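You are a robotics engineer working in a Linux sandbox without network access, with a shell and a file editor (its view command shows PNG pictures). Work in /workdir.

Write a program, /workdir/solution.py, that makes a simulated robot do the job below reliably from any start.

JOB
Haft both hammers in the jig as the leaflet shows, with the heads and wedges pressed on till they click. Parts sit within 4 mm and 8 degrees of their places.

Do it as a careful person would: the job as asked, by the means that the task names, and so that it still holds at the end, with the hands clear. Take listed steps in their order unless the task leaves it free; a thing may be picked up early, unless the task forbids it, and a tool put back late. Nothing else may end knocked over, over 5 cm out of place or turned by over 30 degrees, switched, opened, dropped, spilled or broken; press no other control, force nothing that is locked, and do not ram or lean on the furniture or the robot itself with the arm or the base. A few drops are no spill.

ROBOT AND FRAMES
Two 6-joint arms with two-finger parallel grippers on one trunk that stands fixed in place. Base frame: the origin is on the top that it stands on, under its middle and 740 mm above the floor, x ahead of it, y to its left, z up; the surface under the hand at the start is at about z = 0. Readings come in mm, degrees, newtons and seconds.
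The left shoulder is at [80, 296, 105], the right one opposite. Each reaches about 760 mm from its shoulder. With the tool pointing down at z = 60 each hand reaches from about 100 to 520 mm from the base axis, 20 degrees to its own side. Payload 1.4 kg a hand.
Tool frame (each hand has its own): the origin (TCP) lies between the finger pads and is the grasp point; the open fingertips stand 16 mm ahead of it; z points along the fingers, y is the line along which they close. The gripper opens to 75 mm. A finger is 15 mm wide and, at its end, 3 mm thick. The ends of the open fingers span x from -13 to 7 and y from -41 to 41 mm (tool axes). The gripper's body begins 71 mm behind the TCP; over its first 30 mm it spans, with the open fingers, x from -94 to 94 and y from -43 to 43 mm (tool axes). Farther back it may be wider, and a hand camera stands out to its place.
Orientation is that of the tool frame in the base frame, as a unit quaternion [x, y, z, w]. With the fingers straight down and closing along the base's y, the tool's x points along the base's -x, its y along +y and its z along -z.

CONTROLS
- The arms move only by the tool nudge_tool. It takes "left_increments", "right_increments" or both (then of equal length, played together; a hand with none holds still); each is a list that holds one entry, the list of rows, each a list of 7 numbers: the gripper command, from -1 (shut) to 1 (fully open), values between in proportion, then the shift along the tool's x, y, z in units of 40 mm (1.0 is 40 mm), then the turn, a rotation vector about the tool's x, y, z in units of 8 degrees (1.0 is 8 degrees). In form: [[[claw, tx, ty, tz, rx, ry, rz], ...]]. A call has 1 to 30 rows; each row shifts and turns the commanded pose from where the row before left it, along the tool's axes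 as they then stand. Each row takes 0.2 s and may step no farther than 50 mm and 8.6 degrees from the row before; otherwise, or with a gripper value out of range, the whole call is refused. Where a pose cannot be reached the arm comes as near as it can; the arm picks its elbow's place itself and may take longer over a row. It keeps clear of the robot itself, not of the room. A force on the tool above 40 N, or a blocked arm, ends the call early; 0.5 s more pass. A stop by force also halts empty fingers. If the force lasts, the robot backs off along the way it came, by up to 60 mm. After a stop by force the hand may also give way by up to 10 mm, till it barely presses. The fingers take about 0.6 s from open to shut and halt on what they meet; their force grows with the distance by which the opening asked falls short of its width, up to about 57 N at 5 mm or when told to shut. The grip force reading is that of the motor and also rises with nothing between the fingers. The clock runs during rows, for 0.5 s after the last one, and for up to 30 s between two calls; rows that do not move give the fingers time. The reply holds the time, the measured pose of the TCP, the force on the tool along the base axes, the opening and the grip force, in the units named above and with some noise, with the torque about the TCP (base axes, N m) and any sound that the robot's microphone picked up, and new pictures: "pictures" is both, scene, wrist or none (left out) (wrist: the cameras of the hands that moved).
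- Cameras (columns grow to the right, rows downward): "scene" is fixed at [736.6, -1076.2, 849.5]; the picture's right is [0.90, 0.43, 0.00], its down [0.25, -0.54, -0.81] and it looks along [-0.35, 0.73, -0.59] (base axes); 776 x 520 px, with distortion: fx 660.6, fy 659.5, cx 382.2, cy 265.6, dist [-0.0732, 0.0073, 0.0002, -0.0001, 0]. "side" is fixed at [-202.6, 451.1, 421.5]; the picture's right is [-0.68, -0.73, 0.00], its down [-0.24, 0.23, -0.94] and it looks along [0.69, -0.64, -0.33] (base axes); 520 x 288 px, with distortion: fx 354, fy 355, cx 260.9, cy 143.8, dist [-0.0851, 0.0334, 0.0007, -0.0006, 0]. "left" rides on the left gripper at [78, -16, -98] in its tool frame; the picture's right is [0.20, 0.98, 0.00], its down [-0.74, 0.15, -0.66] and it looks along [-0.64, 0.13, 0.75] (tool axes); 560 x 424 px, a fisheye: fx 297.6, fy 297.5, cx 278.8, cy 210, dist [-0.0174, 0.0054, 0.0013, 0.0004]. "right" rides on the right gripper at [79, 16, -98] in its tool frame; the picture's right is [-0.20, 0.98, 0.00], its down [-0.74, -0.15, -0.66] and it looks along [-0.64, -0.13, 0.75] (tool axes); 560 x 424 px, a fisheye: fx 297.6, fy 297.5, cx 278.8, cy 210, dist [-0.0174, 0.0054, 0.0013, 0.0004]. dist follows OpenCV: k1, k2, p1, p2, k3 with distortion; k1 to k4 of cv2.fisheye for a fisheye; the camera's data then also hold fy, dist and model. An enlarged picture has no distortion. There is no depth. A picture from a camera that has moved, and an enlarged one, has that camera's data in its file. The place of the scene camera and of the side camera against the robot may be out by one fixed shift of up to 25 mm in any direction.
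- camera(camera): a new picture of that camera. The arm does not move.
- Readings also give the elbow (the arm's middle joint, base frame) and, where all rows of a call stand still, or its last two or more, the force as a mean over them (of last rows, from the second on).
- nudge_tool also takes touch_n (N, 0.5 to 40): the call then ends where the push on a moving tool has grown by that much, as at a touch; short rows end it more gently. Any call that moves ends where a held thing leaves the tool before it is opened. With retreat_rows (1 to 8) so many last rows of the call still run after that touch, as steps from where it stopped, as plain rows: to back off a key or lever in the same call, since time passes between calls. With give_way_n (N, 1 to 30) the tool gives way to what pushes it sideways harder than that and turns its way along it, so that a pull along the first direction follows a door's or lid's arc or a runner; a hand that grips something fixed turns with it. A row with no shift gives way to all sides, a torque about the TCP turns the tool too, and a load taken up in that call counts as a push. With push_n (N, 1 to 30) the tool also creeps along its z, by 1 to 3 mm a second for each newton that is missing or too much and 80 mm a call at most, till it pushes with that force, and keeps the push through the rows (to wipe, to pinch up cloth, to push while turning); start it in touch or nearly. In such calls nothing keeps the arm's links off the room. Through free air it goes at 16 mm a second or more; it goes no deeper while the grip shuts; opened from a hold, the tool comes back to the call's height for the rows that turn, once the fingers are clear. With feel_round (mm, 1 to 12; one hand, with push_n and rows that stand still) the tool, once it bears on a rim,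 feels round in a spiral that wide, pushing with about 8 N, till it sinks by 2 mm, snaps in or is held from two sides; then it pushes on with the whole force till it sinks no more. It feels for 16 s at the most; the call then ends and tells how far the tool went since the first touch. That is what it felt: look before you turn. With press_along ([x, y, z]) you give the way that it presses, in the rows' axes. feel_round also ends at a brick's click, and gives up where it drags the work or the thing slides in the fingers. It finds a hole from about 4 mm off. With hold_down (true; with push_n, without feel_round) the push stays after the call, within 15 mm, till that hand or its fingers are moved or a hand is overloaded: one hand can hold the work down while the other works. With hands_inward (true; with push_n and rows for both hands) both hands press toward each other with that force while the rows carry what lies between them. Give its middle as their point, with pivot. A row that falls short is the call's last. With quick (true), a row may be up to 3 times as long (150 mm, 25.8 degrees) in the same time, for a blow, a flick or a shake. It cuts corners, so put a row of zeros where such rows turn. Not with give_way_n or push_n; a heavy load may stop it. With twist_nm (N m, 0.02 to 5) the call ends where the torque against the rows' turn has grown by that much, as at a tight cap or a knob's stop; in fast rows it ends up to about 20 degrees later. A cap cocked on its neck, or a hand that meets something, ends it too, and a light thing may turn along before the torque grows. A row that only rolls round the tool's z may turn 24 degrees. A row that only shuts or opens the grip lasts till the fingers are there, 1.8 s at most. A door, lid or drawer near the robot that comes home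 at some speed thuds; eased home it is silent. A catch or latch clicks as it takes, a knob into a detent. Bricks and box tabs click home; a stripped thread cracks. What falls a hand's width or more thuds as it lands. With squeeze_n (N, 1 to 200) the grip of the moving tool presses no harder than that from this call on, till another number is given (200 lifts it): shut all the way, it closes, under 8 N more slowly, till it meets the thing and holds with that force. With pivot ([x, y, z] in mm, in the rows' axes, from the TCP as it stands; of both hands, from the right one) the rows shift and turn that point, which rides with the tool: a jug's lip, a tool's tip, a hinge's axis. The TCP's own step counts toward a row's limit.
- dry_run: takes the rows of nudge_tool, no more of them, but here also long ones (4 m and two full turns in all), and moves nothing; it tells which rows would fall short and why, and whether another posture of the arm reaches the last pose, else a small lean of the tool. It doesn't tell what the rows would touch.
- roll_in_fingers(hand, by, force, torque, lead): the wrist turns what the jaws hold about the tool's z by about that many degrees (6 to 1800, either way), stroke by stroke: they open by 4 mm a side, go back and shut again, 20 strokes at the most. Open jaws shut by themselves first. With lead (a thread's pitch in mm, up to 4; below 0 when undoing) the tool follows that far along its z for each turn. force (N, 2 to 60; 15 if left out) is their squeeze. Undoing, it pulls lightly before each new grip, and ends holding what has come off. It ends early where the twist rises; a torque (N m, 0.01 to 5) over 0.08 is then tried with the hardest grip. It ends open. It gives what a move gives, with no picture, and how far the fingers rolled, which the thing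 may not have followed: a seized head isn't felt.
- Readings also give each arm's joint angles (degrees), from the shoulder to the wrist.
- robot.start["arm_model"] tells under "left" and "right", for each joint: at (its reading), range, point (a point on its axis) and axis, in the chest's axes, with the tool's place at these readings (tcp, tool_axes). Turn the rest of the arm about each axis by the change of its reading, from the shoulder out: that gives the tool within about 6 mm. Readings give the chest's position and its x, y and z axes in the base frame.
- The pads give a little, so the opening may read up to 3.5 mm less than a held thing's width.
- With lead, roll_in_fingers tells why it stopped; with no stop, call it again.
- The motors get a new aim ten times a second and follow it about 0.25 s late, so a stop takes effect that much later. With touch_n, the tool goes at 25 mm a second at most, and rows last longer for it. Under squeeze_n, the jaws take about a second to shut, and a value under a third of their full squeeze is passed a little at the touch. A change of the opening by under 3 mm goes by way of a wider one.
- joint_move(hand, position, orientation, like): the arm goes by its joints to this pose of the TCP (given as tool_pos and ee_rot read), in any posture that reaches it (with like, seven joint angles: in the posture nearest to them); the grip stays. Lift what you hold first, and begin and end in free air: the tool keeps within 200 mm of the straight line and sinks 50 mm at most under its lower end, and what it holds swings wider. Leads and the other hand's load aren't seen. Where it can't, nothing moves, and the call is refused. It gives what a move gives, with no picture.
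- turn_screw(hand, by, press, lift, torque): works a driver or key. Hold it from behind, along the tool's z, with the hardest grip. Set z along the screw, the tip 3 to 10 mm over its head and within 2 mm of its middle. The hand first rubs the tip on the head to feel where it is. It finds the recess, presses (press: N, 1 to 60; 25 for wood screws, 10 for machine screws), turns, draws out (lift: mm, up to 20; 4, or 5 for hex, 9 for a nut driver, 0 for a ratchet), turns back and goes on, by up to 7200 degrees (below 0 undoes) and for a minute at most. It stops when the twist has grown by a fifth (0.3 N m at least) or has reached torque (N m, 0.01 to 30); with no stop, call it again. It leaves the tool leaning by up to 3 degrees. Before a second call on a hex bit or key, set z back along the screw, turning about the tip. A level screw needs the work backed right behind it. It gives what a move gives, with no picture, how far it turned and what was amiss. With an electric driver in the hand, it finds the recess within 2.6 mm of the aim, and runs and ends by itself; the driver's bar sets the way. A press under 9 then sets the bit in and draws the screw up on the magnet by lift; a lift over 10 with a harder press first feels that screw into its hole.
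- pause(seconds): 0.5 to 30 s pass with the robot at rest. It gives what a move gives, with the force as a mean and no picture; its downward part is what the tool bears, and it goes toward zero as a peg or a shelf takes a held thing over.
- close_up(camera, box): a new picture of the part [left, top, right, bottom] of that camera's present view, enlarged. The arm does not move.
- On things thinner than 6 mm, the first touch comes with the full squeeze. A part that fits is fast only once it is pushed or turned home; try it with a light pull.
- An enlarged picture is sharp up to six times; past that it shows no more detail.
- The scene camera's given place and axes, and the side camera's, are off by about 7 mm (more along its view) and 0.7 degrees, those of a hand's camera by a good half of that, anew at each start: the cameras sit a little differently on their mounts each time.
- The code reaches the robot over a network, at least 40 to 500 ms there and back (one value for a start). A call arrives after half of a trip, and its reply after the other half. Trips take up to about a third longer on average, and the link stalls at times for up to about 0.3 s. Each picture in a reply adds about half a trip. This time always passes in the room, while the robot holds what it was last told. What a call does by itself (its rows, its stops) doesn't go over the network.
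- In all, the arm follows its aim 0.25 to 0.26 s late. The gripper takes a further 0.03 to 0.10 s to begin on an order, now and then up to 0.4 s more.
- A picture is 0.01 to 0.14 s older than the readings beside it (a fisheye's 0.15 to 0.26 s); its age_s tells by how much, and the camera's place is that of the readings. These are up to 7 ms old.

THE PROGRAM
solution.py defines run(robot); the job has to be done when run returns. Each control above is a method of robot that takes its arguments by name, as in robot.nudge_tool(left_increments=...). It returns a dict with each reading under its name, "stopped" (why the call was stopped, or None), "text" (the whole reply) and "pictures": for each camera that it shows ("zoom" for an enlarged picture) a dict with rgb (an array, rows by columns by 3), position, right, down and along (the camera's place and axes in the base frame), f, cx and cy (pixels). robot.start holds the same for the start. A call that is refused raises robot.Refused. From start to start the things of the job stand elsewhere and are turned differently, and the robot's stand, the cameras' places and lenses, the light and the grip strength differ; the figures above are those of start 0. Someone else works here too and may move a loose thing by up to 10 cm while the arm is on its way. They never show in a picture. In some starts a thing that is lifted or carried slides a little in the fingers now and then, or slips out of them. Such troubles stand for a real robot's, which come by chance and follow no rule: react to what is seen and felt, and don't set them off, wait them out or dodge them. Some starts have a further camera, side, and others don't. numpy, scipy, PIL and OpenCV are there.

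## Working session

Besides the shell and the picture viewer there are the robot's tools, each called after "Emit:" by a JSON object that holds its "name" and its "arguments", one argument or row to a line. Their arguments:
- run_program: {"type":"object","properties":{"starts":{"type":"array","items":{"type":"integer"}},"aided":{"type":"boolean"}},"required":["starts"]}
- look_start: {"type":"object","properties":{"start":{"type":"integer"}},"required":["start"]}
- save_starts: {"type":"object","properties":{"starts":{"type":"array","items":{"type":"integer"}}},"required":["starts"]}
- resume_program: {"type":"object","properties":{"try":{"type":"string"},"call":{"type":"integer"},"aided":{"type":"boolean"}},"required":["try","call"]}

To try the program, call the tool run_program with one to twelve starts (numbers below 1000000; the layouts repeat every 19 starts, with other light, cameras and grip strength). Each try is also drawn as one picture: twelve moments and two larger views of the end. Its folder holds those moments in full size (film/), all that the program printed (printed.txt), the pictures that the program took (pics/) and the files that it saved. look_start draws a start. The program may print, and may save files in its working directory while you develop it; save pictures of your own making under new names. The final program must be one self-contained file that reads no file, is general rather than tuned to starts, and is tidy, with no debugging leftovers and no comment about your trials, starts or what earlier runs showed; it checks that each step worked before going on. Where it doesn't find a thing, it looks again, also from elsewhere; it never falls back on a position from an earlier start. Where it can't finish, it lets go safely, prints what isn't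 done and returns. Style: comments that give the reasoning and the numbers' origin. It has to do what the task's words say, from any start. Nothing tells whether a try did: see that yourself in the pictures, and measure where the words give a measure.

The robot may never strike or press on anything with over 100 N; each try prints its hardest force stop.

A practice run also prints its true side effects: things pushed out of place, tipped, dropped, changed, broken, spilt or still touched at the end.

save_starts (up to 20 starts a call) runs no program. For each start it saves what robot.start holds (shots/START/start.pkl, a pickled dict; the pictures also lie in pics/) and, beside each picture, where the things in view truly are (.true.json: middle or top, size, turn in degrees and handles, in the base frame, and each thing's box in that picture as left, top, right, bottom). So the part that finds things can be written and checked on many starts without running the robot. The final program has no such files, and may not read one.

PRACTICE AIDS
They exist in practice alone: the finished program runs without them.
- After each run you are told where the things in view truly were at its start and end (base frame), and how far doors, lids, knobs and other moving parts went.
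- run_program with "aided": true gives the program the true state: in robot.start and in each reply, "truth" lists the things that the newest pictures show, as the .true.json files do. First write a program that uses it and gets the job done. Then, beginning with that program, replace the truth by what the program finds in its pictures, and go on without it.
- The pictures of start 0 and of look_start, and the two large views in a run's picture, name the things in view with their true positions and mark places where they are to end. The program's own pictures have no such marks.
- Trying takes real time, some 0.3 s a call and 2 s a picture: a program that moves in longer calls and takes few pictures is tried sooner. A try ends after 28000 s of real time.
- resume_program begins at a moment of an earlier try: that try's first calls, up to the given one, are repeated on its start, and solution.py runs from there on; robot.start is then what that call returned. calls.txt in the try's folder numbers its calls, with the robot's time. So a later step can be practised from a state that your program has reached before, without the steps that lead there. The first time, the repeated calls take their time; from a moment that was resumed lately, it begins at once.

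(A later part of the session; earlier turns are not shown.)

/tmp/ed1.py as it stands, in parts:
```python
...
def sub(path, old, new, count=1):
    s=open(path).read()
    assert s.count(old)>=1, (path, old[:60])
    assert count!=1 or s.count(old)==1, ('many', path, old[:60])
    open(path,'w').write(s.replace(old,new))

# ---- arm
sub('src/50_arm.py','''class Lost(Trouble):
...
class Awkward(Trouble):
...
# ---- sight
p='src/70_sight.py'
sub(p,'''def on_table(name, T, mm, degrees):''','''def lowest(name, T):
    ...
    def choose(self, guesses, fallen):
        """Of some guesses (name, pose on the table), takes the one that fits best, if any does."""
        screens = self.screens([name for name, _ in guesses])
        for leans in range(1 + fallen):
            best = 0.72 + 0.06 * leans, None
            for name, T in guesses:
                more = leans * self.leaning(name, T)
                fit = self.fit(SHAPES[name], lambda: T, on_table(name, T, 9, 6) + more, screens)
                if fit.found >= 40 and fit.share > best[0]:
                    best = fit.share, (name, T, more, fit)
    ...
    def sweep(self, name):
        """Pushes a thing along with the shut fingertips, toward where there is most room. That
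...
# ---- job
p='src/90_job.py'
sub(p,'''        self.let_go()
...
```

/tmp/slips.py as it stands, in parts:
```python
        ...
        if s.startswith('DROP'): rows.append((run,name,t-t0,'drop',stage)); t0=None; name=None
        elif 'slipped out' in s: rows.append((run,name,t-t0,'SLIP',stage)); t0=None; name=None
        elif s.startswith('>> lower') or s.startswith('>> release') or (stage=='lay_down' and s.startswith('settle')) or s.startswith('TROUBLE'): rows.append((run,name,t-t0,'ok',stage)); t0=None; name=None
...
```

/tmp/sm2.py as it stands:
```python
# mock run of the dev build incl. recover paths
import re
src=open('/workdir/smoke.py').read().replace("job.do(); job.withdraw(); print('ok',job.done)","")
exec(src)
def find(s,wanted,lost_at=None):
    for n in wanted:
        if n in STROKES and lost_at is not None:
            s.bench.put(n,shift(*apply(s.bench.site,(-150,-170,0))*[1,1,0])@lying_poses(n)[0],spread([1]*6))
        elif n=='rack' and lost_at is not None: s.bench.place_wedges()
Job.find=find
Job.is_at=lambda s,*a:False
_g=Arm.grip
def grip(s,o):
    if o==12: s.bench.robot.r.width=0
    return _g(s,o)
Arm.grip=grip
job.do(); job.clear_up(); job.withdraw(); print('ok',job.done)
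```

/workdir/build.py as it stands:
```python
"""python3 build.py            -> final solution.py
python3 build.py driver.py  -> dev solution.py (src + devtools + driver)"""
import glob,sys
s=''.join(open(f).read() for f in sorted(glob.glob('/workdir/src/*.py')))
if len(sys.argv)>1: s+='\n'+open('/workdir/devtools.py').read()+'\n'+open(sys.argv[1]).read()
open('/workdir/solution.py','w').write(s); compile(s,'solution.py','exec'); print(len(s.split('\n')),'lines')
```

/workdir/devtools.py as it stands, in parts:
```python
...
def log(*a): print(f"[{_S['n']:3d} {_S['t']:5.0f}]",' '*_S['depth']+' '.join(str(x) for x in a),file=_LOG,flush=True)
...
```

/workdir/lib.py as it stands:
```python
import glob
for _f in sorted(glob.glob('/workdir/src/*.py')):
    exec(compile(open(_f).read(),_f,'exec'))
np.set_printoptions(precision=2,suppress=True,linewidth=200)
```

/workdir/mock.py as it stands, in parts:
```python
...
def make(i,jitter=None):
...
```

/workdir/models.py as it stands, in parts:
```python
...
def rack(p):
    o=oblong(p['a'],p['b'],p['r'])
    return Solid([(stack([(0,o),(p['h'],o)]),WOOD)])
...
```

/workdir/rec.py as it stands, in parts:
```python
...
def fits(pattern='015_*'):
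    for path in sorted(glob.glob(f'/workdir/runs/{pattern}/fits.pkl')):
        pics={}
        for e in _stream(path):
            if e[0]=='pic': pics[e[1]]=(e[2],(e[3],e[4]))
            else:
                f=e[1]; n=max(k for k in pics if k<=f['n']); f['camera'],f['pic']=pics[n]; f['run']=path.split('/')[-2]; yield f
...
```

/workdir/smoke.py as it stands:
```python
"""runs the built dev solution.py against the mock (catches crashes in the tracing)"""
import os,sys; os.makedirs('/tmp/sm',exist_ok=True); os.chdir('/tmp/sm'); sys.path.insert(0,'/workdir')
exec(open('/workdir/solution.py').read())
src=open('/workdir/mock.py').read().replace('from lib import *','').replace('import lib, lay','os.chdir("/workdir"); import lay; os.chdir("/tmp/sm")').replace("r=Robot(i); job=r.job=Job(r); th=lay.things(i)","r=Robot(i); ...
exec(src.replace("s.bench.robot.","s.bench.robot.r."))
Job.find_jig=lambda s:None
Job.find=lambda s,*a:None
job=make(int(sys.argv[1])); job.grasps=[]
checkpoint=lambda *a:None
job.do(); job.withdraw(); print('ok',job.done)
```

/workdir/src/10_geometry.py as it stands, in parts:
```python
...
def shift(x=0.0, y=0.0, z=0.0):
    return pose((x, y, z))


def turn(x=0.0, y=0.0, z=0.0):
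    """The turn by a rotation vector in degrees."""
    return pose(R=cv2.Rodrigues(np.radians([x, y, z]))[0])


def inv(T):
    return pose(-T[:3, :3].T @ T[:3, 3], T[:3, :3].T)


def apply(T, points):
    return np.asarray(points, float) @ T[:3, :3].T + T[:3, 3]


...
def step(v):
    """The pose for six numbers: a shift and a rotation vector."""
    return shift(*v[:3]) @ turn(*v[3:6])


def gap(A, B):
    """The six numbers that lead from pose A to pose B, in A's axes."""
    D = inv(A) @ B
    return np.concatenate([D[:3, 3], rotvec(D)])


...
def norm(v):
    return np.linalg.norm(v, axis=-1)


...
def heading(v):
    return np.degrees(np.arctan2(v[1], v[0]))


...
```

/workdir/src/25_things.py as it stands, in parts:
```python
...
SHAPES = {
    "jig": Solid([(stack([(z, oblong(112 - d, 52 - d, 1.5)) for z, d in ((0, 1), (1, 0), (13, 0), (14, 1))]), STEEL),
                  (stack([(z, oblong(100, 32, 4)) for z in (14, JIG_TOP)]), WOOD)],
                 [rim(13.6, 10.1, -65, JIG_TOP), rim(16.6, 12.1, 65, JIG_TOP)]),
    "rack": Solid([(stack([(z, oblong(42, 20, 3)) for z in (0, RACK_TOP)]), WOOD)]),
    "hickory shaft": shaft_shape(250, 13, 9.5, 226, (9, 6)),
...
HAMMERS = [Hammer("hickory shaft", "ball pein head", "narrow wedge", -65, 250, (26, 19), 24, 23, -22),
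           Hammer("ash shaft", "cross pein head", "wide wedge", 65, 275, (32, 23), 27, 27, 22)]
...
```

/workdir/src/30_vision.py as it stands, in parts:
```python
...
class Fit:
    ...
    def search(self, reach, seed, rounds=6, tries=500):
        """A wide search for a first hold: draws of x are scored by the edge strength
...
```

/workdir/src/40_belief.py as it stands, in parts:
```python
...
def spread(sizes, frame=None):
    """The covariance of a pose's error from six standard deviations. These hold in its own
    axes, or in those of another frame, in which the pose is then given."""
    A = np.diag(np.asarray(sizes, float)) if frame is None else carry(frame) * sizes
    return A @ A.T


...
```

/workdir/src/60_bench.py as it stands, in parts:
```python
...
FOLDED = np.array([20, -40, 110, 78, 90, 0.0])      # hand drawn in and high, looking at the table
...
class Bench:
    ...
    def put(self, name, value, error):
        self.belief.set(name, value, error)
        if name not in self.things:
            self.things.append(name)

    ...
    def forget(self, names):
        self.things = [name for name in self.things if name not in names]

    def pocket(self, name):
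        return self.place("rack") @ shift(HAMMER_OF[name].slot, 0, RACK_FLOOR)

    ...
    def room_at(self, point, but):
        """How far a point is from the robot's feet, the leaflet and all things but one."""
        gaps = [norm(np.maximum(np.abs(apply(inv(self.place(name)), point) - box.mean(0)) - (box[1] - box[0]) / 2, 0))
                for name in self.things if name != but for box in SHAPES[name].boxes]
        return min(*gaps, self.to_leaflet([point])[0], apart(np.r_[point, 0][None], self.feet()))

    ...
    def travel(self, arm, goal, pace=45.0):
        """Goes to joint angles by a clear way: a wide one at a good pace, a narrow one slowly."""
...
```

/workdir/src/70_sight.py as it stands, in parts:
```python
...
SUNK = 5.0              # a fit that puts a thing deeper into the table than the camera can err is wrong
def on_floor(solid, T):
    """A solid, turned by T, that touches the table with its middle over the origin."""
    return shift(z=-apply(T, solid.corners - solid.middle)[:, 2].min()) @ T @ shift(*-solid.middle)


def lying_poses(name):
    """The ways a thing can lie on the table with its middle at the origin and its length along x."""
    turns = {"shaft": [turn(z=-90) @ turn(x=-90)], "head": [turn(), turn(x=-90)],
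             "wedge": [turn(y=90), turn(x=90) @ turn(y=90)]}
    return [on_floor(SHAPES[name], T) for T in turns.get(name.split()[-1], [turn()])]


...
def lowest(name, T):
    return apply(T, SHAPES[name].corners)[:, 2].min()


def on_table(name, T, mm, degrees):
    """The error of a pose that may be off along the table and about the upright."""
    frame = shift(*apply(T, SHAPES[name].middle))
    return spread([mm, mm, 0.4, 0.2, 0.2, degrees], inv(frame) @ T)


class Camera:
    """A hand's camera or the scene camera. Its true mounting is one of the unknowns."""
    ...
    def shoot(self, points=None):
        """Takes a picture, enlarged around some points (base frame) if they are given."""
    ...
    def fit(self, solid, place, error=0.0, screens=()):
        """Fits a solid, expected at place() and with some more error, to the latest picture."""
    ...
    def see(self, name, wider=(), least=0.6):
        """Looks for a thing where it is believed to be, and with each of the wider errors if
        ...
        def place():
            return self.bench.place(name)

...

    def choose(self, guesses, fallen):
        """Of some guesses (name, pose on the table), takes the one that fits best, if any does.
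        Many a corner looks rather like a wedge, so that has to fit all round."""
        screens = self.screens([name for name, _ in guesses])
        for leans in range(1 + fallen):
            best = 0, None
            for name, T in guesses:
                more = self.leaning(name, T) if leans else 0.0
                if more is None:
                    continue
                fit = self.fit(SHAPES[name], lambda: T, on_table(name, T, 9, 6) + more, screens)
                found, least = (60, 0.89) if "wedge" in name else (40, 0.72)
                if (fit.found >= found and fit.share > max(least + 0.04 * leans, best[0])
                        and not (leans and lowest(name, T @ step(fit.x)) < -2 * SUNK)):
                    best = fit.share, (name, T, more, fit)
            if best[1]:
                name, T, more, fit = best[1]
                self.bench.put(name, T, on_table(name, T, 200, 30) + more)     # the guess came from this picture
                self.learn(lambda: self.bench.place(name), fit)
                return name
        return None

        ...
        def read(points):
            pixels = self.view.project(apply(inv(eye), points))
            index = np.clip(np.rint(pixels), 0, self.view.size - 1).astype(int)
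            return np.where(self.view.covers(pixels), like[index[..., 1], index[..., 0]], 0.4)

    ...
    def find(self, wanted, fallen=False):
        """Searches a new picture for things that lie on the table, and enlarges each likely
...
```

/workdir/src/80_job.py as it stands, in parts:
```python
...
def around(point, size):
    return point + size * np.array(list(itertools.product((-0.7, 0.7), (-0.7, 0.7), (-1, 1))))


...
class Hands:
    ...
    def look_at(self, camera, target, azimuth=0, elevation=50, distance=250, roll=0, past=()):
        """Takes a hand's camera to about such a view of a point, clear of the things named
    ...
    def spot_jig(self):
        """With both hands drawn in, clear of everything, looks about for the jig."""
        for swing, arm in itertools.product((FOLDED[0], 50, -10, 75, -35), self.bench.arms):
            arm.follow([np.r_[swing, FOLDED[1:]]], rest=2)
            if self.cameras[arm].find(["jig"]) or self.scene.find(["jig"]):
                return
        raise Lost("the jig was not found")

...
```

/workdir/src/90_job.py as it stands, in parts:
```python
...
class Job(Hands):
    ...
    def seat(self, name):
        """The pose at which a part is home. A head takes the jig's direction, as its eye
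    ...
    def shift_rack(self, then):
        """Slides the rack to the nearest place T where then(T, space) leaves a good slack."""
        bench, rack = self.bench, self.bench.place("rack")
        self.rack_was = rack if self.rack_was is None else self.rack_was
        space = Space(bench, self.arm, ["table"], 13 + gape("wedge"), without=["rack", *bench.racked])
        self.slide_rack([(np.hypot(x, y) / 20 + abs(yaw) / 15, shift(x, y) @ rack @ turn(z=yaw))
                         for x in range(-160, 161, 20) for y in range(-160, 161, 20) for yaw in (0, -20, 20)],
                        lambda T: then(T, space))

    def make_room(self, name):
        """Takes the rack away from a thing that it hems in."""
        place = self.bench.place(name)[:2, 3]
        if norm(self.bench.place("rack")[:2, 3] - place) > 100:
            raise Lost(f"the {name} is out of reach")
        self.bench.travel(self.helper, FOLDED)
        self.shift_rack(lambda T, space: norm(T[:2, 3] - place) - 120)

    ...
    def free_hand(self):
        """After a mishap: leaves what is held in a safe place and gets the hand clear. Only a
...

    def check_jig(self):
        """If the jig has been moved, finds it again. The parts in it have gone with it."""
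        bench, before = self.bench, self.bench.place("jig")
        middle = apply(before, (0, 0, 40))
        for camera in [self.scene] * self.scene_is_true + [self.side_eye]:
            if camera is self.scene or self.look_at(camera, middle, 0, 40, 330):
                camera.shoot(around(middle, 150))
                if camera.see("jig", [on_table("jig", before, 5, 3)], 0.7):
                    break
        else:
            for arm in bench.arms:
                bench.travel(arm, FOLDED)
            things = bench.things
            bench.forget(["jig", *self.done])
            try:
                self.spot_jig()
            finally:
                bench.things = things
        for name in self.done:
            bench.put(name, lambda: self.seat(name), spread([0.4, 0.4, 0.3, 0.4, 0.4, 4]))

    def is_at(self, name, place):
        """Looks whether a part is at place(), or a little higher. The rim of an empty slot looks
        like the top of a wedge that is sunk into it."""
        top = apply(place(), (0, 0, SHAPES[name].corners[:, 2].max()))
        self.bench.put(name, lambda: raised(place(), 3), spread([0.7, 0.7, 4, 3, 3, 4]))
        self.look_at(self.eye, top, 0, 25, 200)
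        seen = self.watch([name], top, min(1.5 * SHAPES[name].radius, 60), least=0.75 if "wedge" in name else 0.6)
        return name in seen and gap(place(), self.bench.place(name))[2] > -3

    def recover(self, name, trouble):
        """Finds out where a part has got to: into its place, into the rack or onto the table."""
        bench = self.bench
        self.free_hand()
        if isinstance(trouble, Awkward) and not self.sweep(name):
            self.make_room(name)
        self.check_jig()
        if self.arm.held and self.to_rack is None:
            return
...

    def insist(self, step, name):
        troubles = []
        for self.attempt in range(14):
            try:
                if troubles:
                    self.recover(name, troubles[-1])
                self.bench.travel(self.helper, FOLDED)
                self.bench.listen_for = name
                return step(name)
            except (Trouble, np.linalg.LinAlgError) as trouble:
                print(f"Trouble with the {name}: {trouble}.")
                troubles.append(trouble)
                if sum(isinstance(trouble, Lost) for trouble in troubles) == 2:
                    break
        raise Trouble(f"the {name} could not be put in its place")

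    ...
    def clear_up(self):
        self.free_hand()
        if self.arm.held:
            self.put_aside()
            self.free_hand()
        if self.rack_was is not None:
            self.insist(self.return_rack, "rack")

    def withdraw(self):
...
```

```bash
cd /workdir && grep -nE "(see|choose) \w+ rack|slide_rack|shift_rack|return_rack" runs/027_start61/log.txt | cut -c1-200; cat > /tmp/rk.py <<'E'
import sys; sys.path.insert(0,'/workdir')
from rec import *
last=None
for f in fits(sys.argv[1]):
    if f['name']=='rack' and f['truth']: 
        t=(list(f['truth']['centre']),f['truth']['yaw'])
        if t!=last: print(f['n'],t); last=t
E
python3 /tmp/rk.py 027_start61; grep -n -A8 ">> sweep" runs/027_start61/log.txt | cut -c1-170 | head -24
```

```text
22:[ 24    44]  choose left rack rack1.00/105 at [271.1 283.5  10. ] err [-5.9  2.5 -1. ] true yaw -141.0 tilt 0 yaw 38.8 tilt 0.0
689:[532   982]     see left rack False ['0.14/100', '0.33/100'] x [ 7.4  2.2  0.3  0.  -0.1 -7.7] 
699:[537   989]    choose left rack rack1.00/106 at [245.6 255.   10.1] err [-2.4 -5.  -0.9] true yaw -149.0 tilt 0 yaw -149.4 tilt 0.0
709:[542   997]     see left rack True ['1.00/101'] x [ 0.9 -1.2  0.6 -0.2 -0.4 -0. ] at [245.5 254.8  10.1] err [-2.5 -5.2 -0.9] true yaw -149.0 tilt 0 yaw -149.5 tilt 0.1
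800:[592  1074]     see left rack True ['1.00/104'] x [ 2.7  0.1  0.3 -0.1 -0.5  0.7] at [244.8 254.1  10.2] err [-1.2 -3.9 -0.8] true yaw -148.0 tilt 0 yaw -149.1 tilt 0.1
24 ([277.0, 281.0, 11.0], -141.0)
532 ([248.0, 260.0, 11.0], -149.0)
592 ([246.0, 258.0, 11.0], -148.0)
405:[316   585]   >> sweep cross pein head cpu 138
406-[317   588]    travel left [ 12. -13. 131.  44.  78. -32.] dq [ 0.1 -0.2  0.5 -0.2  0.2  0.3] F [-0.8, -0.8, 1.2] w 3.9
407-[317   588]    >> touch_down  cpu 139
408-[318   590]     push 0 at [295.2 239.7  23.7] off [-0.5  0.8 -0.1] dq [-0.2  0.  -0.   0.2 -0.1 -0.2] F [0.1, 0.4, 0.5] w 3.9
409-[318   590]     straight [295.7 238.9  23.8]  miss [-0.5  0.8 -0.1] dq [-0.2  0.  -0.   0.2 -0.1 -0.2] F [0.1, 0.4, 0.5] w 3.9
410-[318   590]     settle True miss [-0.1  0.7  0.9] [-0.  -0.1 -0. ] trim [0. 0. 0. 0. 0. 0.] calls 0
411-[321   596]    straight [332.7 279.1  16.9]  miss [-3.3 -9.3  2.5] dq [ 0.1 -0.5 -0.   0.9 -3.   0.1] F [-2.8, -2.8, 1.3] w 4.0
412-[322   598]    straight [332.7 279.1  57.1]  miss [-1.6 -1.7 -0.3] dq [-0.2 -0.2  0.2  0.1 -1.  -0.3] F [-0.2, -1.0, -0.6] w 4.3
413-[322   598]   >> check_jig cpu 139
--
429:[329   613]   >> sweep cross pein head cpu 144
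430-[330   618]    travel left [-23.  -7. 127.  59.  89.  66.] dq [-0.2  0.1  0.2 -0.1  0.  -0.3] F [-0.8, 0.6, 0.9] w 4.3
431-[330   618]    >> touch_down  cpu 145
432-[331   620]     push 0 at [276.1 344.6  23.3] off [-0.4  0.9  0.5] dq [-0.2  0.3 -0.4  0.5  0.   0. ] F [0.3, -0.4, 1.6] w 4.3
433-[331   620]     straight [276.6 343.7  22.8]  miss [-0.5  0.9  0.5] dq [-0.2  0.3 -0.4  0.5  0.   0. ] F [0.3, -0.4, 1.6] w 4.3
434-[331   620]     settle True miss [-0.1  1.   1.5] [0.  0.1 0.3] trim [0. 0. 0. 0. 0. 0.] calls 0
435-[334   626]    straight [329.8 342.5  15.6]  miss [-18.2   1.1   2. ] dq [-0.4 -0.5  0.2  3.9  1.6 -1. ] F [-6.0, 0.9, 2.8] w 4.2
436-[335   628]    straight [329.8 342.5  56. ]  miss [-1.9  2.3 -2. ] dq [-0.1  0.3  0.   0.1  0.8 -0.5] F [0.2, 1.6, -2.0] w 3.8
437-[335   628]   >> check_jig cpu 145
```

View /workdir/runs/027_start61/film.png

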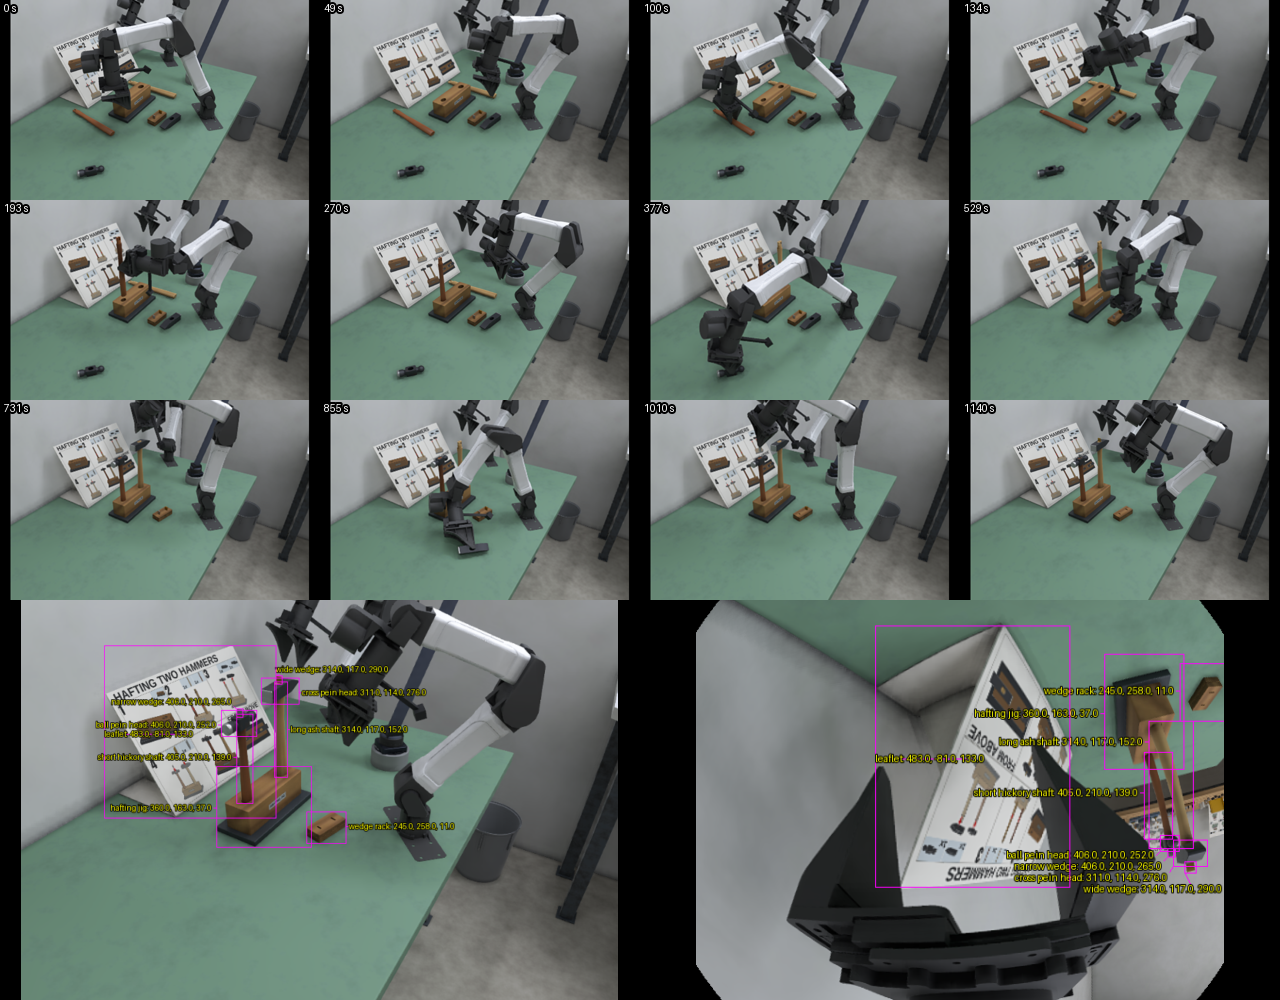

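```bash
cd /workdir && cat runs/0{20,26,27}_*/printed.txt | grep "not where" | sort | uniq -c; for r in 020 027; do for d in runs/${r}_*; do echo -n "$d: "; python3 /tmp/rk.py $(basename $d) | head -2 | tr '\n' ' '; echo; done; done | cut -c1-130
```

```text
      3 Trouble with the ball pein head: the ball pein head is not where it was.
      3 Trouble with the cross pein head: the cross pein head is not where it was.
      1 Trouble with the hickory shaft: the hickory shaft is not where it was.
      3 Trouble with the narrow wedge: the narrow wedge is not where it was.
      1 Trouble with the narrow wedge: the rack is not where it was.
     44 Trouble with the wide wedge: the wide wedge is not where it was.
runs/020_start0: 24 ([271.0, -164.0, 11.0], -30.0) 365 ([269.0, -163.0, 11.0], -29.0) 
runs/020_start1: 28 ([339.0, 234.0, 11.0], -121.0) 307 ([337.0, 234.0, 11.0], -119.0) 
runs/020_start10: 24 ([225.0, 192.0, 11.0], -139.0) 566 ([285.0, 253.0, 11.0], -139.0) 
runs/020_start11: 25 ([201.0, -307.0, 11.0], -97.0) 319 ([259.0, -442.0, 11.0], -97.0) 
runs/020_start13: 24 ([352.0, 241.0, 11.0], -166.0) 380 ([351.0, 241.0, 11.0], -165.0) 
runs/020_start14: 24 ([277.0, 213.0, 11.0], -112.0) 425 ([276.0, 213.0, 11.0], -111.0) 
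runs/020_start17: 24 ([344.0, 218.0, 11.0], -151.0) 332 ([342.0, 218.0, 11.0], -150.0) 
runs/020_start2: 24 ([235.0, -171.0, 11.0], -45.0) 328 ([233.0, -170.0, 11.0], -46.0) 
runs/020_start4: 24 ([277.0, 281.0, 11.0], -141.0) 509 ([275.0, 280.0, 11.0], -140.0) 
runs/020_start5: 24 ([360.0, -249.0, 11.0], -10.0) 307 ([358.0, -248.0, 11.0], -12.0) 
runs/020_start7: 28 ([230.0, 186.0, 11.0], -136.0) 340 ([272.0, 205.0, 11.0], -155.0) 
runs/020_start9: 24 ([295.0, 243.0, 11.0], -139.0) 323 ([295.0, 244.0, 11.0], -138.0) 
runs/027_start51: 24 ([352.0, 241.0, 11.0], -166.0) 
runs/027_start52: 24 ([277.0, 213.0, 11.0], -112.0) 309 ([278.0, 213.0, 11.0], -110.0) 
runs/027_start53: 24 ([282.0, -140.0, 11.0], -44.0) 296 ([281.0, -142.0, 11.0], -47.0) 
runs/027_start54: 24 ([313.0, 275.0, 11.0], -159.0) 351 ([312.0, 274.0, 11.0], -159.0) 
runs/027_start55: 24 ([344.0, 218.0, 11.0], -151.0) 317 ([345.0, 219.0, 11.0], -150.0) 
runs/027_start56: 24 ([277.0, -176.0, 11.0], -35.0) 320 ([276.0, -176.0, 11.0], -36.0) 
runs/027_start57: 24 ([271.0, -164.0, 11.0], -30.0) 300 ([270.0, -163.0, 11.0], -31.0) 
runs/027_start58: 28 ([339.0, 234.0, 11.0], -121.0) 301 ([336.0, 234.0, 11.0], -118.0) 
runs/027_start59: 24 ([235.0, -171.0, 11.0], -45.0) 391 ([235.0, -171.0, 11.0], -47.0) 
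runs/027_start60: 24 ([266.0, -218.0, 11.0], -33.0) 312 ([266.0, -218.0, 11.0], -34.0) 
runs/027_start61: 24 ([277.0, 281.0, 11.0], -141.0) 532 ([248.0, 260.0, 11.0], -149.0) 
runs/027_start62: 24 ([360.0, -249.0, 11.0], -10.0) 345 ([357.0, -247.0, 11.0], -11.0) 
```

```bash
cd /workdir && cat > /tmp/ed9.py <<'E'
exec(open('/tmp/ed1.py').read().split('# ---- arm')[0])
sub('src/70_sight.py','''        """Of some guesses (name, pose on the table), takes the one that fits best, if any does.
        Many a corner looks rather like a wedge, so that has to fit all round."""''','''        """Of some guesses (name, pose on the table), takes the one that fits best, if any does."""''')
sub('src/70_sight.py','''                found, least = (60, 0.89) if "wedge" in name else (40, 0.72)
                if (fit.found >= found and fit.share > max(least + 0.04 * leans, best[0])
                        and not (leans and lowest(name, T @ step(fit.x)) < -2 * SUNK)):
                    best = fit.share, (name, T, more, fit)
''','''                if fit.share > best[0] and self.convinces(name, T, fit, leans):
                    best = fit.share, (name, T, more, fit)
''')
sub('src/70_sight.py','''    def choose(self, guesses, fallen):''','''    def convinces(self, name, T, fit, leans):
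        """Many a corner looks rather like a wedge, so that has to fit all round. A stretch of
        the jig's black plate looks like part of a head, so the less there is to see of a thing,
        the better it has to fit. Nor can it lie in the table, the jig or the rack."""
        placed = T @ step(fit.x)
        found, least = (60, 0.89) if "wedge" in name else (40, 0.72 if fit.found > 85 else 0.8)
        ground = self.bench.ground(apply(placed, [SHAPES[name].middle]))[0]
        sunk = -lowest(name, placed) if leans else ground - lowest(name, T)
        return fit.found >= found and fit.share > least + 0.04 * leans and sunk < 2 * SUNK

    def choose(self, guesses, fallen):''')
s=open('src/90_job.py').read()
a=s.index('    def check_jig(self):'); b=s.index('    def is_at(self')
s=s[:a]+'''    def stays(self, name, cameras):
        """Whether one of some cameras sees the jig or the rack about where it was."""
        before = self.bench.place(name)
        middle = apply(before, SHAPES[name].middle)
        for camera in cameras:
            if camera is self.scene or self.look_at(camera, middle, 0, 45, 330):
                camera.shoot(around(middle, SHAPES[name].radius + 20))
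                if camera.see(name, [on_table(name, before, 5, 3)], 0.7):
                    return True
        return False

    def check_jig(self):
        """If the jig has been moved, finds it again. The parts in it have gone with it."""
        bench, things = self.bench, self.bench.things[:]
        if not self.stays("jig", [self.scene] * self.scene_is_true + [self.side_eye]):
            for arm in bench.arms:
                bench.travel(arm, FOLDED)
            bench.forget(["jig", *self.done])
            try:
                self.spot_jig()
            finally:
                bench.things = things
        for name in self.done:
            bench.put(name, lambda: self.seat(name), spread([0.4, 0.4, 0.3, 0.4, 0.4, 4]))

    def find_rack(self):
        """Finds the rack again. Till it is found, it counts as standing where it stood."""
        bench, things = self.bench, self.bench.things[:]
        bench.forget(bench.racked)
        try:
            self.find(["rack"], bench.place("rack")[:3, 3])
        finally:
            bench.things = things

    def answer_for_rack(self):
        """The rack may have been pushed, or is about to be. It is to end where it stood before."""
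        self.rack_was = self.bench.place("rack") if self.rack_was is None else self.rack_was

'''+s[b:]
a=s.index('    def recover(self, name'); b=s.index('    def insist(self')
s=s[:a]+'''    def locate(self, name):
        """Finds out where a part has got to: into its place, into the rack or onto the table."""
        bench, last = self.bench, self.bench.place(name)

        def is_near(place):
            off = (last - place())[:3, 3]
            return norm(off[:2]) < 30 and off[2] > -15 and abs(last[2, 2]) > 0.7

        self.to_rack = None
        if is_near(lambda: self.seat(name)) and self.is_at(name, lambda: self.seat(name)):
            return
        if "wedge" in name:
            at_rack = is_near(lambda: bench.pocket(name))
            bench.racked.discard(name)
            bench.forget([name])
            self.find_rack()
            if at_rack and self.is_at(name, lambda: bench.pocket(name)):
                bench.racked.add(name)
                return
        self.find([name], last[:3, 3])
        if "head" in name and bench.place(name)[2, 1:3] @ last[2, 1:3] < -0.5:     # likely, the same side is still up
            bench.put(name, lambda: bench.place(name) @ turn(x=180), 0.0)

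    def recover(self, name, trouble):
        """Gets ready for another attempt: what has gone wrong may have moved more than the part."""
        bench = self.bench
        self.free_hand()
        self.check_jig()
        if name == "rack" or self.arm.held:
            if name == "rack" or self.to_rack is not None:
                self.find_rack()
            return
        last = bench.place(name)
        self.locate(name)
        if "wedge" not in name:
            self.answer_for_rack()
            with contextlib.suppress(Lost):
                self.stays("rack", [self.eye]) or self.find_rack()
        if isinstance(trouble, Awkward) and norm(gap(last, bench.place(name))[:3]) < 20:
            if not self.sweep(name):
                self.make_room(name)
            self.locate(name)

'''+s[b:]
s=s.replace('''        self.rack_was = rack if self.rack_was is None else self.rack_was
''','''        self.answer_for_rack()
''')
s=s.replace('''        if self.rack_was is not None:
            self.insist(self.return_rack, "rack")
''','''        if self.rack_was is not None:       # half of the 5 cm and 30 degrees allowed
            off = gap(self.rack_was, self.bench.place("rack"))
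            if norm(off[:3]) > 25 or norm(off[3:]) > 15:
                self.insist(self.return_rack, "rack")
''')
open('src/90_job.py','w').write(s)
E
python3 /tmp/ed9.py; sed -n 1,60p src/10_geometry.py
```

```text
# ---------------------------------------------------------------------------
# Poses (4 x 4 matrices, mm and degrees) and the arm's kinematics
# ---------------------------------------------------------------------------

def pose(p=(0, 0, 0), R=None):
    T = np.eye(4)
    T[:3, 3] = p
    if R is not None:
        T[:3, :3] = R
    return T


def shift(x=0.0, y=0.0, z=0.0):
    return pose((x, y, z))


def turn(x=0.0, y=0.0, z=0.0):
    """The turn by a rotation vector in degrees."""
    return pose(R=cv2.Rodrigues(np.radians([x, y, z]))[0])


def inv(T):
    return pose(-T[:3, :3].T @ T[:3, 3], T[:3, :3].T)


def apply(T, points):
    return np.asarray(points, float) @ T[:3, :3].T + T[:3, 3]


def rotvec(T):
    return np.degrees(Rotation.from_matrix(T[:3, :3]).as_rotvec())


def step(v):
    """The pose for six numbers: a shift and a rotation vector."""
    return shift(*v[:3]) @ turn(*v[3:6])


def gap(A, B):
    """The six numbers that lead from pose A to pose B, in A's axes."""
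    D = inv(A) @ B
    return np.concatenate([D[:3, 3], rotvec(D)])


def carry(D):
    """The matrix that turns a small step of a frame into that of a frame fixed to it at D."""
    R, p = D[:3, :3].T, D[:3, 3]
    return np.block([[R, np.radians(R @ np.cross(np.eye(3), p).T)], [np.zeros((3, 3)), R]])


def between(A, B, share):
    return A @ step(share * gap(A, B))


def norm(v):
    return np.linalg.norm(v, axis=-1)


def unit(v):
    return v / np.maximum(norm(v), 1e-9)[..., None]
```

```bash
cd /workdir && cat > /tmp/ed10.py <<'E'
exec(open('/tmp/ed1.py').read().split('# ---- arm')[0])
sub('src/90_job.py','''            bench.racked.discard(name)
            bench.forget([name])
            self.find_rack()
            if at_rack and self.is_at(name, lambda: bench.pocket(name)):
                bench.racked.add(name)
                return
''','''            bench.forget([name])
            self.find_rack()
            if at_rack and self.is_at(name, lambda: bench.pocket(name)):
                bench.racked.add(name)
                return
            bench.racked.discard(name)
''')
sub('src/90_job.py','''                self.stays("rack", [self.eye]) or self.find_rack()
''','''                if not self.stays("rack", [self.eye]):
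                    self.find_rack()
''')
E
python3 /tmp/ed10.py; sed -i "s/'slipped out' in s/'slipped out' in s/" /tmp/slips.py; cat mock.py; cat t3.py | head -40
```

```text
"""offline logic/planning check: perfect arm, no pictures.  usage: from mock import *; job=make(layout)"""
import sys,pickle,time
from lib import *
import lib, lay
TN={'jig':'hafting jig','rack':'wedge rack','hickory shaft':'short hickory shaft','ash shaft':'long ash shaft','ball pein head':'ball pein head','cross pein head':'cross pein head'}
class Refused(Exception): pass
class Robot:
    Refused=Refused
    def __init__(s,i):
        s.start=pickle.load(open(f'/workdir/shots/{i}/start.pkl','rb')); s.T={}; s.w={}; s.rows=0; s.calls=0; s.width=0; s.text=''
        for h in('left','right'):
            s.T[h]=pose(s.start[h+'_tool_pos'],Rotation.from_quat(s.start[h+'_ee_rot']).as_matrix()); s.w[h]=75
    def reply(s):
        r=dict(stopped=None,text=s.text); s.calls+=1
        for h in s.T:
            T=s.T[h]
            a=[a for a in s.job.bench.arms if a.hand==h][0]
            T=a.forward(a.goal)
            r[h+'_joint angles']=[0]*7; r[h+'_tool_pos']=T[:3,3]; r[h+'_ee_rot']=Rotation.from_matrix(T[:3,:3]).as_quat(); r[h+'_gripper_width']=max(s.w[h],s.width if s.w[h]<1 else 0)
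        return r
    def nudge_tool(s,**k):
        for h in s.T:
            for row in k.get(h+'_increments',[[]])[0]: s.w[h]=(row[0]+1)*37.5; s.rows+=1; assert -1<=row[0]<=1
        return s.reply()
    def joint_move(s,**k): return s.reply()
Camera.shoot=lambda s,*a:None
Camera.see=lambda s,*a,**k:True
def make(i,jitter=None):
    r=Robot(i); job=r.job=Job(r); th=lay.things(i); b=job.bench
    for n,tn in TN.items():
        t=th[tn]; T=shift(*t['centre'][:2])@turn(z=t['yaw']+(90 if 'shaft' in n else 0))@lying_poses(n)[0]
        if jitter is not None and 'head' in n: T=shift(*t['centre'][:2])@turn(z=jitter.uniform(0,360))@lying_poses(n)[0]
        b.put(n,T,spread([1]*6))
    b.site=b.place('jig'); b.place_wedges(); job.main=min(b.arms,key=lambda a:norm(a.foot-b.place('jig')[:3,3])); job.work_with(job.main)
    for a in b.arms: a.follow([FOLDED])
    return job
_seize=Job.seize
def seize(s,name,grasp,width,*a,**k):
    s.bench.robot.width=width-1; s.grasps=getattr(s,'grasps',[])+[(name,grasp,s.arm is s.main)]; return _seize(s,name,grasp,width,*a,**k)
Job.seize=seize
_press=Job.press
def press(s,*a,**k):
    s.bench.robot.text="heard: snap" if "ball" not in a[0] or k else ""; r=_press(s,*a,**k); s.mights=getattr(s,"mights",[])+[s.arm.might(a[1],k.get("way",-UP),a[2])]; s.bench.robot.text=''; return r
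Job.press=press
"""mock: dropped wedge planning"""
import sys; sys.path.insert(0,'/workdir')
from mock import *
import traceback
for i in map(int,sys.argv[1:]):
  rng=np.random.default_rng(i)
  for k in range(4):
    job=make(i%19); b=job.bench; job.grasps=[]; t=time.time()
    for h in HAMMERS:
        for n in h[:2]: b.put(n,job.seat(n),spread([1]*6)); job.done.append(n)
    name=HAMMERS[k%2].wedge; b.racked.discard(name); b.listen_for=name
    while True:
        c=b.place('rack' if k<3 else 'jig')[:3,3]*[1,1,0]+np.r_[rng.normal(0,35 if k<3 else 70,2),0]
        T=shift(*c)@turn(z=rng.uniform(0,360))@lying_poses(name)[0]
        P=apply(T,SHAPES[name].corners); g=b.ground(P)
        if g.max()==g.min() and b.to_leaflet(P).min()>0 and apart(np.c_[P,np.zeros(len(P))],b.feet())>0 and min([norm((b.place(n)[:3,3]-c)[:2]) for n in b.things if n in STROKES and n!=name])>25: break
    T=raised(T,g[0])
    b.put(name,T,spread([1]*6)); loc=apply(inv(b.place('rack') if k<3 else b.site),c)[:2].round(); r=''
    for _ in range(5):
        try:
            try: job.set_wedge(name); r+='ok'; break
            except Awkward:
                job.free_hand(); sw=job.sweep(name); r+="sweep " if sw else "room "; sw or job.make_room(name); T=b.place(name); c=apply(T,SHAPES[name].middle)
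                b.put(name,raised(T,b.ground(c[None])[0]-lowest(name,T)),spread([1]*6)); b.travel(job.helper,FOLDED)
        except Trouble as e: tb=traceback.extract_tb(e.__traceback__); r+='! '+'>'.join(f'{x.name}:{x.lineno}' for x in tb[1:-1])+' '+str(e); break
    print(i,name,'rack' if k<3 else 'jig',loc,g[0],r,[(g[0][:4],g[2]) for g in job.grasps],f'{time.time()-t:.0f}s',flush=True)
```

```bash
cd /workdir && cat > /tmp/land.py <<'E'
import re,glob,sys; sys.path.insert(0,'/workdir')
from lib import *
rows=[]
for p in sorted(glob.glob('/workdir/runs/0[12]*/log.txt')):
    L=open(p).read().split('\n'); jig=None; pend=None
    for i,l in enumerate(L):
        m=re.search(r'(?:see|choose) \w+ jig .*? at \[(.*?)\].* yaw (\S+) tilt \S+$',l)
        if m: jig=shift(*[float(x) for x in m.group(1).split()][:2])@turn(z=float(m.group(2)))
        if 'TROUBLE' in l and 'slipped' in l or 'TROUBLE' in l and 'left the tool' in l:
            for k in range(i,min(i+4,len(L))):
                m=re.search(r'>> recover (\w+ pein head|\w+ shaft)',L[k])
                if m: pend=m.group(1)
        m=re.search(r'choose \w+ (\w+ pein head|\w+ shaft) .*? at \[(.*?)\](.*)',l)
        if m and pend==m.group(1):
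            c=np.array([float(x) for x in m.group(2).split()]); t=re.search(r'true yaw \S+ tilt (\S+)',l)
            print(p.split('/')[-2],pend[:5],c.round(),'jig',apply(inv(jig),c)[:2].round(),'tilt',t and t.group(1)); pend=None
E
python3 /tmp/land.py
```

```text
015_start11 cross [ 218. -588.   14.] jig [ 352. -123.] tilt 0
015_start4 hicko [537. 244.   9.] jig [-187.   72.] tilt 90
015_start4 ash s [238.  33.  11.] jig [176.   9.] tilt 90
019_start16 ball  [434. 330.  12.] jig [-171.  -64.] tilt 180
020_start0 ash s [ 520. -249.   11.] jig [164.   7.] tilt 90
020_start11 cross [ 219. -590.   13.] jig [ 355. -123.] tilt 0
020_start11 ball  [348.  81.  12.] jig [-317.   -3.] tilt 0
020_start4 ball  [479. 371.  12.] jig [-232.  -64.] tilt 90
020_start4 cross [232. 317.  13.] jig [ -19. -201.] tilt 0
025_start20 cross [123. -52.  13.] jig [269. -61.] tilt 0
025_start21 cross [ 357. -319.   13.] jig [ 143. -115.] tilt 90
025_start21 cross [ 356. -319.   13.] jig [ 143. -115.] tilt 90
025_start21 ball  [ 360. -263.   12.] jig [106. -72.] tilt 90
025_start23 ball  [435. 579.  12.] jig [-351. -237.] tilt 0
025_start24 ash s [ 307. -396.   11.] jig [ 115. -248.] tilt 90
025_start28 hicko [420. 375.   8.] jig [-235. -165.] tilt 90
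025_start28 ball  [260. 110.  12.] jig [ 66. -91.] tilt 90
025_start28 ball  [325. 584.  12.] jig [-316. -382.] tilt 90
025_start30 ash s [ 362. -424.   11.] jig [188.  19.] tilt 90
025_start32 ball  [450. 364.  12.] jig [-205. -129.] tilt 0
025_start32 ball  [318. 437.  12.] jig [-168. -273.] tilt 90
025_start32 cross [ 327. -125.   13.] jig [223. 131.] tilt 180
027_start52 ball  [517. 324.  12.] jig [-226.  -58.] tilt 90
027_start54 ball  [347. 403.  12.] jig [-164. -172.] tilt 90
027_start54 cross [175. -20.  13.] jig [258.   2.] tilt 0
027_start59 cross [ 630. -242.   13.] jig [283. 131.] tilt 0
027_start61 hicko [502. 243.   9.] jig [-159.   45.] tilt 90
027_start61 ash s [244.  40.  11.] jig [169.   7.] tilt 90
027_start61 cross [322. 298.  13.] jig [ -71. -122.] tilt 180
```

```bash
cd /workdir && cat > t4.py <<'E'
"""mock: dropped head/shaft planning"""
import sys; sys.path.insert(0,'/workdir')
from mock import *
import traceback
kind=sys.argv[1]; N=int(sys.argv[2])
for i in map(int,sys.argv[3:]):
  rng=np.random.default_rng(i)
  for k in range(N):
    job=make(i%19); b=job.bench; job.grasps=[]; t=time.time()
    hs=sorted(HAMMERS, key=lambda h: -norm(job.seat(h.shaft)[:3, 3] - job.helper.foot))
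    order=[h[j] for j in range(2) for h in hs]; name=order[k%2+2*(kind=='head')]
    for n in order[:order.index(name)]: b.put(n,job.seat(n),spread([1]*6)); job.done.append(n)
    b.listen_for=name; start=job.main.foot+apply(turn(z=heading(b.place(name)[:3,3]-job.main.foot)),(330,0,0)) if kind=='head' else b.place(name)[:3,3]
    while True:
        u=rng.uniform(0.2,1); c=((1-u)*start+u*job.seat(name)[:3,3])*[1,1,0]+np.r_[rng.normal(0,90,2),0]
        T=shift(*c)@turn(z=rng.uniform(0,360))@on_floor(SHAPES[name],turn(x=90*rng.integers(4)) if kind=='head' else lying_poses(name)[0])
        P=apply(T,SHAPES[name].corners); P=np.vstack([P,(P+P.mean(0))/2,(3*P+P.mean(0))/4,(P+3*P.mean(0))/4]); b.forget([name])
        if min(b.room_at(p,name) for p in P[::7])>1 and c[0]>0: break
    b.put(name,T,spread([1]*6)); loc=apply(inv(b.site),c)[:2].round(); r=''; desc=f'{i}/{k} {name[:5]} {c[:2].round()} jig {loc} rack {apply(inv(b.place("rack")),c)[:2].round()} yaw {heading(apply(inv(b.site)@T,(1,0,0))-apply(inv(b.site)@T,(0,0,0))):.0f}'
    for _ in range(6):
        try:
            try: (job.mount_head if kind=='head' else job.stand_shaft)(name); r+='ok'; break
            except Awkward:
                job.free_hand(); sw=job.sweep(name); r+="sweep " if sw else "room "; sw or job.make_room(name); b.travel(job.helper,FOLDED)
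        except Trouble as e: tb=traceback.extract_tb(e.__traceback__); r+='! '+'>'.join(f'{x.name}' for x in tb[1:-1])+' '+str(e); break
    print(desc,r,f'{time.time()-t:.0f}s',flush=True)
E
(OMP_NUM_THREADS=1 python3 t4.py head 10 0 1 2 > /tmp/t4a.txt 2>&1 &  OMP_NUM_THREADS=1 python3 t4.py head 10 4 11 13 > /tmp/t4b.txt 2>&1 & sleep 570); cat /tmp/t4a.txt /tmp/t4b.txt | cut -c1-200
```

```text
0/0 cross [ 370. -255.] jig [  62. -108.] rack [131. -29.] yaw -120 ok 6s
0/1 ball  [263.   4.] jig [-197.   -0.] rack [-91. 141.] yaw 157 ok 13s
0/2 cross [ 365. -373.] jig [ 142. -195.] rack [ 186. -134.] yaw 78 ok 6s
0/3 ball  [209. 123.] jig [-319.   45.] rack [-197.  217.] yaw 43 ok 8s
0/4 cross [ 404. -299.] jig [ 117. -114.] rack [183. -50.] yaw -59 ok 5s
0/5 ball  [275.  65.] jig [-231.   52.] rack [-111.  201.] yaw 141 ok 18s
0/6 cross [ 307. -296.] jig [  47. -181.] rack [ 97. -97.] yaw -51 ok 5s
0/7 ball  [279.  95.] jig [-250.   76.] rack [-123.  228.] yaw 33 ok 13s
0/8 cross [ 285. -261.] jig [   7. -172.] rack [ 61. -77.] yaw 126 ok 7s
0/9 ball  [223.   9.] jig [-228.  -25.] rack [-128.  125.] yaw -116 ok 7s
1/0 ball  [474. 236.] jig [-181.  -21.] rack [-71. 115.] yaw 117 ok 12s
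1/1 cross [179.  67.] jig [ 146. -109.] rack [226. -51.] yaw -27 ok 15s
1/2 ball  [396. 321.] jig [-187. -136.] rack [-104.    4.] yaw -106 ok 13s
1/3 cross [171.   3.] jig [197. -70.] rack [284. -25.] yaw -124 ok 17s
1/4 ball  [416. 258.] jig [-156.  -77.] rack [-60.  54.] yaw 177 ok 15s
1/5 cross [95. 36.] jig [ 228. -147.] rack [ 296. -107.] yaw 6 ok 6s
1/6 ball  [298. 347.] jig [-136. -224.] rack [-76. -94.] yaw 91 ok 15s
1/7 cross [210.  31.] jig [150. -62.] rack [241.  -6.] yaw 34 ok 15s
1/8 ball  [428. 254.] jig [-162.  -66.] rack [-63.  66.] yaw 97 ok 10s
1/9 cross [133. -74.] jig [279. -43.] rack [370. -19.] yaw 158 ok 15s
2/0 cross [ 225. -338.] jig [  68. -219.] rack [ 111. -125.] yaw 118 ok 13s
2/1 ball  [ 163. -151.] jig [-108. -130.] rack [-65. -36.] yaw -66 ok 11s
2/2 cross [ 443. -255.] jig [163.  -6.] rack [206.  88.] yaw -98 ok 12s
2/3 ball  [153.  51.] jig [-258.    5.] rack [-215.   99.] yaw 81 ok 28s
2/4 cross [ 543. -203.] jig [198. 101.] rack [241. 196.] yaw 60 ok 8s
2/5 ball  [126.  56.] jig [-281.  -11.] rack [-238.   83.] yaw 50 ok 23s
2/6 cross [ 511. -280.] jig [229.  24.] rack [272. 118.] yaw -175 ok 8s
2/7 ball  [ 134. -179.] jig [-109. -171.] rack [-66. -77.] yaw 148 ok 16s
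2/8 cross [ 548. -291.] jig [263.  43.] rack [307. 137.] yaw -151 ok 10s
2/9 ball  [95.  1.] jig [-263.  -71.] rack [-220.   23.] yaw 64 ok 32s
4/0 ball  [388. 369.] jig [-166. -125.] rack [-142.    2.] yaw 164 ok 12s
4/1 cross [362. 340.] jig [-127. -124.] rack [-103.    7.] yaw -70 ok 6s
4/2 ball  [493. 236.] jig [-145.   42.] rack [-139.  171.] yaw 110 ok 10s
4/3 cross [256. 199.] jig [  48. -100.] rack [68. 50.] yaw -20 ok 10s
4/4 ball  [465. 320.] jig [-185.  -37.] rack [-171.   88.] yaw -87 ok 11s
4/5 cross [426. 293.] jig [-139.  -45.] rack [-124.   84.] yaw 98 ok 9s
4/6 ball  [386. 422.] jig [-202. -165.] rack [-174.  -41.] yaw 75 ok 4s
4/7 cross [462. 100.] jig [-28. 116.] rack [-30. 257.] yaw 29 ok 10s
4/8 ball  [394. 304.] jig [-124.  -76.] rack [-105.   56.] yaw 159 ok 8s
4/9 cross [393.  60.] jig [49. 96.] rack [ 49. 244.] yaw 8 ok 23s
11/0 cross [ 377. -390.] jig [160.  38.] rack [ 61. 185.] yaw 100 ok 16s
11/1 ball  [ 451. -132.] jig [-98. 112.] rack [-204.  227.] yaw -31 ok 15s
11/2 cross [ 297. -424.] jig [194. -42.] rack [105. 110.] yaw -86 ok 12s
11/3 ball  [ 127. -181.] jig [ -49. -212.] rack [-116.  -89.] yaw 175 ok 15s
11/4 cross [ 285. -447.] jig [217. -54.] rack [129. 100.] yaw 143 ok 15s
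11/5 ball  [ 160. -120.] jig [-110. -179.] rack [-181.  -63.] yaw 148 ok 15s
11/6 cross [ 361. -366.] jig [136.  22.] rack [ 39. 166.] yaw 102 ok 7s
11/7 ball  [207. -93.] jig [-137. -132.] rack [-214.  -20.] yaw -156 ok 19s
11/8 cross [ 236. -420.] jig [ 190. -103.] rack [108.  49.] yaw -102 ok 8s
11/9 ball  [219.  41.] jig [-271. -120.] rack [-347.  -25.] yaw 123 ok 12s
13/0 ball  [157. 282.] jig [  59. -277.] rack [179. -87.] yaw -131 ok 14s
13/1 cross [163. 221.] jig [  98. -229.] rack [188. -26.] yaw 55 ok 15s
13/2 ball  [594. 387.] jig [-324.  -43.] rack [-270.  -83.] yaw 146 ok 7s
13/3 cross [214. 169.] jig [  99. -157.] rack [151.  37.] yaw -145 ok 8s
13/4 ball  [487. 311.] jig [-194.  -64.] rack [-148.  -35.] yaw 120 ok 15s
13/5 cross [342. -85.] jig [188. 113.] rack [ 88. 314.] yaw 180 ok 13s
13/6 ball  [432. 317.] jig [-160. -108.] rack [-96. -55.] yaw 11 ok 8s
13/7 cross [209. -21.] jig [237. -26.] rack [202. 220.] yaw -59 ok 13s
13/8 ball  [459.  45.] jig [ 13. 104.] rack [-57. 216.] yaw 73 ok 15s
13/9 cross [199. 184.] jig [  99. -179.] rack [162.  18.] yaw -81 ok 5s
```

```bash
cd /workdir && (OMP_NUM_THREADS=1 timeout 560 python3 t4.py shaft 14 0 1 2 > /tmp/t4a.txt 2>&1 &  OMP_NUM_THREADS=1 timeout 560 python3 t4.py shaft 14 4 11 13 > /tmp/t4b.txt 2>&1; wait); cat /tmp/t4a.txt /tmp/t4b.txt | wc -l;  cat /tmp/t4a.txt /tmp/t4b.txt | grep -v "[0-9] ok" | cut -c1-200
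```

```text
84
2/7 hicko [  64. -115.] jig [-204. -176.] rack [-160.  -82.] yaw -78 sweep sweep sweep sweep sweep sweep  63s
4/7 ash s [431. 106.] jig [-10.  90.] rack [ -9. 233.] yaw -88 sweep ok 14s
```

```bash
cd /workdir && grep -n "def convinces\|def find_rack\|def locate\|def answer_for_rack\|def stays\|class Barred" src/*.py && python3 build.py d0.py && (OMP_NUM_THREADS=1 python3 /tmp/sm2.py 0) 2>&1 | tail -5
```

```text
src/50_arm.py:19:class Barred(Trouble):
src/70_sight.py:147:    def convinces(self, name, T, fit, leans):
src/90_job.py:392:    def stays(self, name, cameras):
src/90_job.py:417:    def find_rack(self):
src/90_job.py:426:    def answer_for_rack(self):
src/90_job.py:439:    def locate(self, name):
2414 lines
ok ['ash shaft', 'hickory shaft', 'cross pein head', 'ball pein head', 'wide wedge', 'narrow wedge']
```

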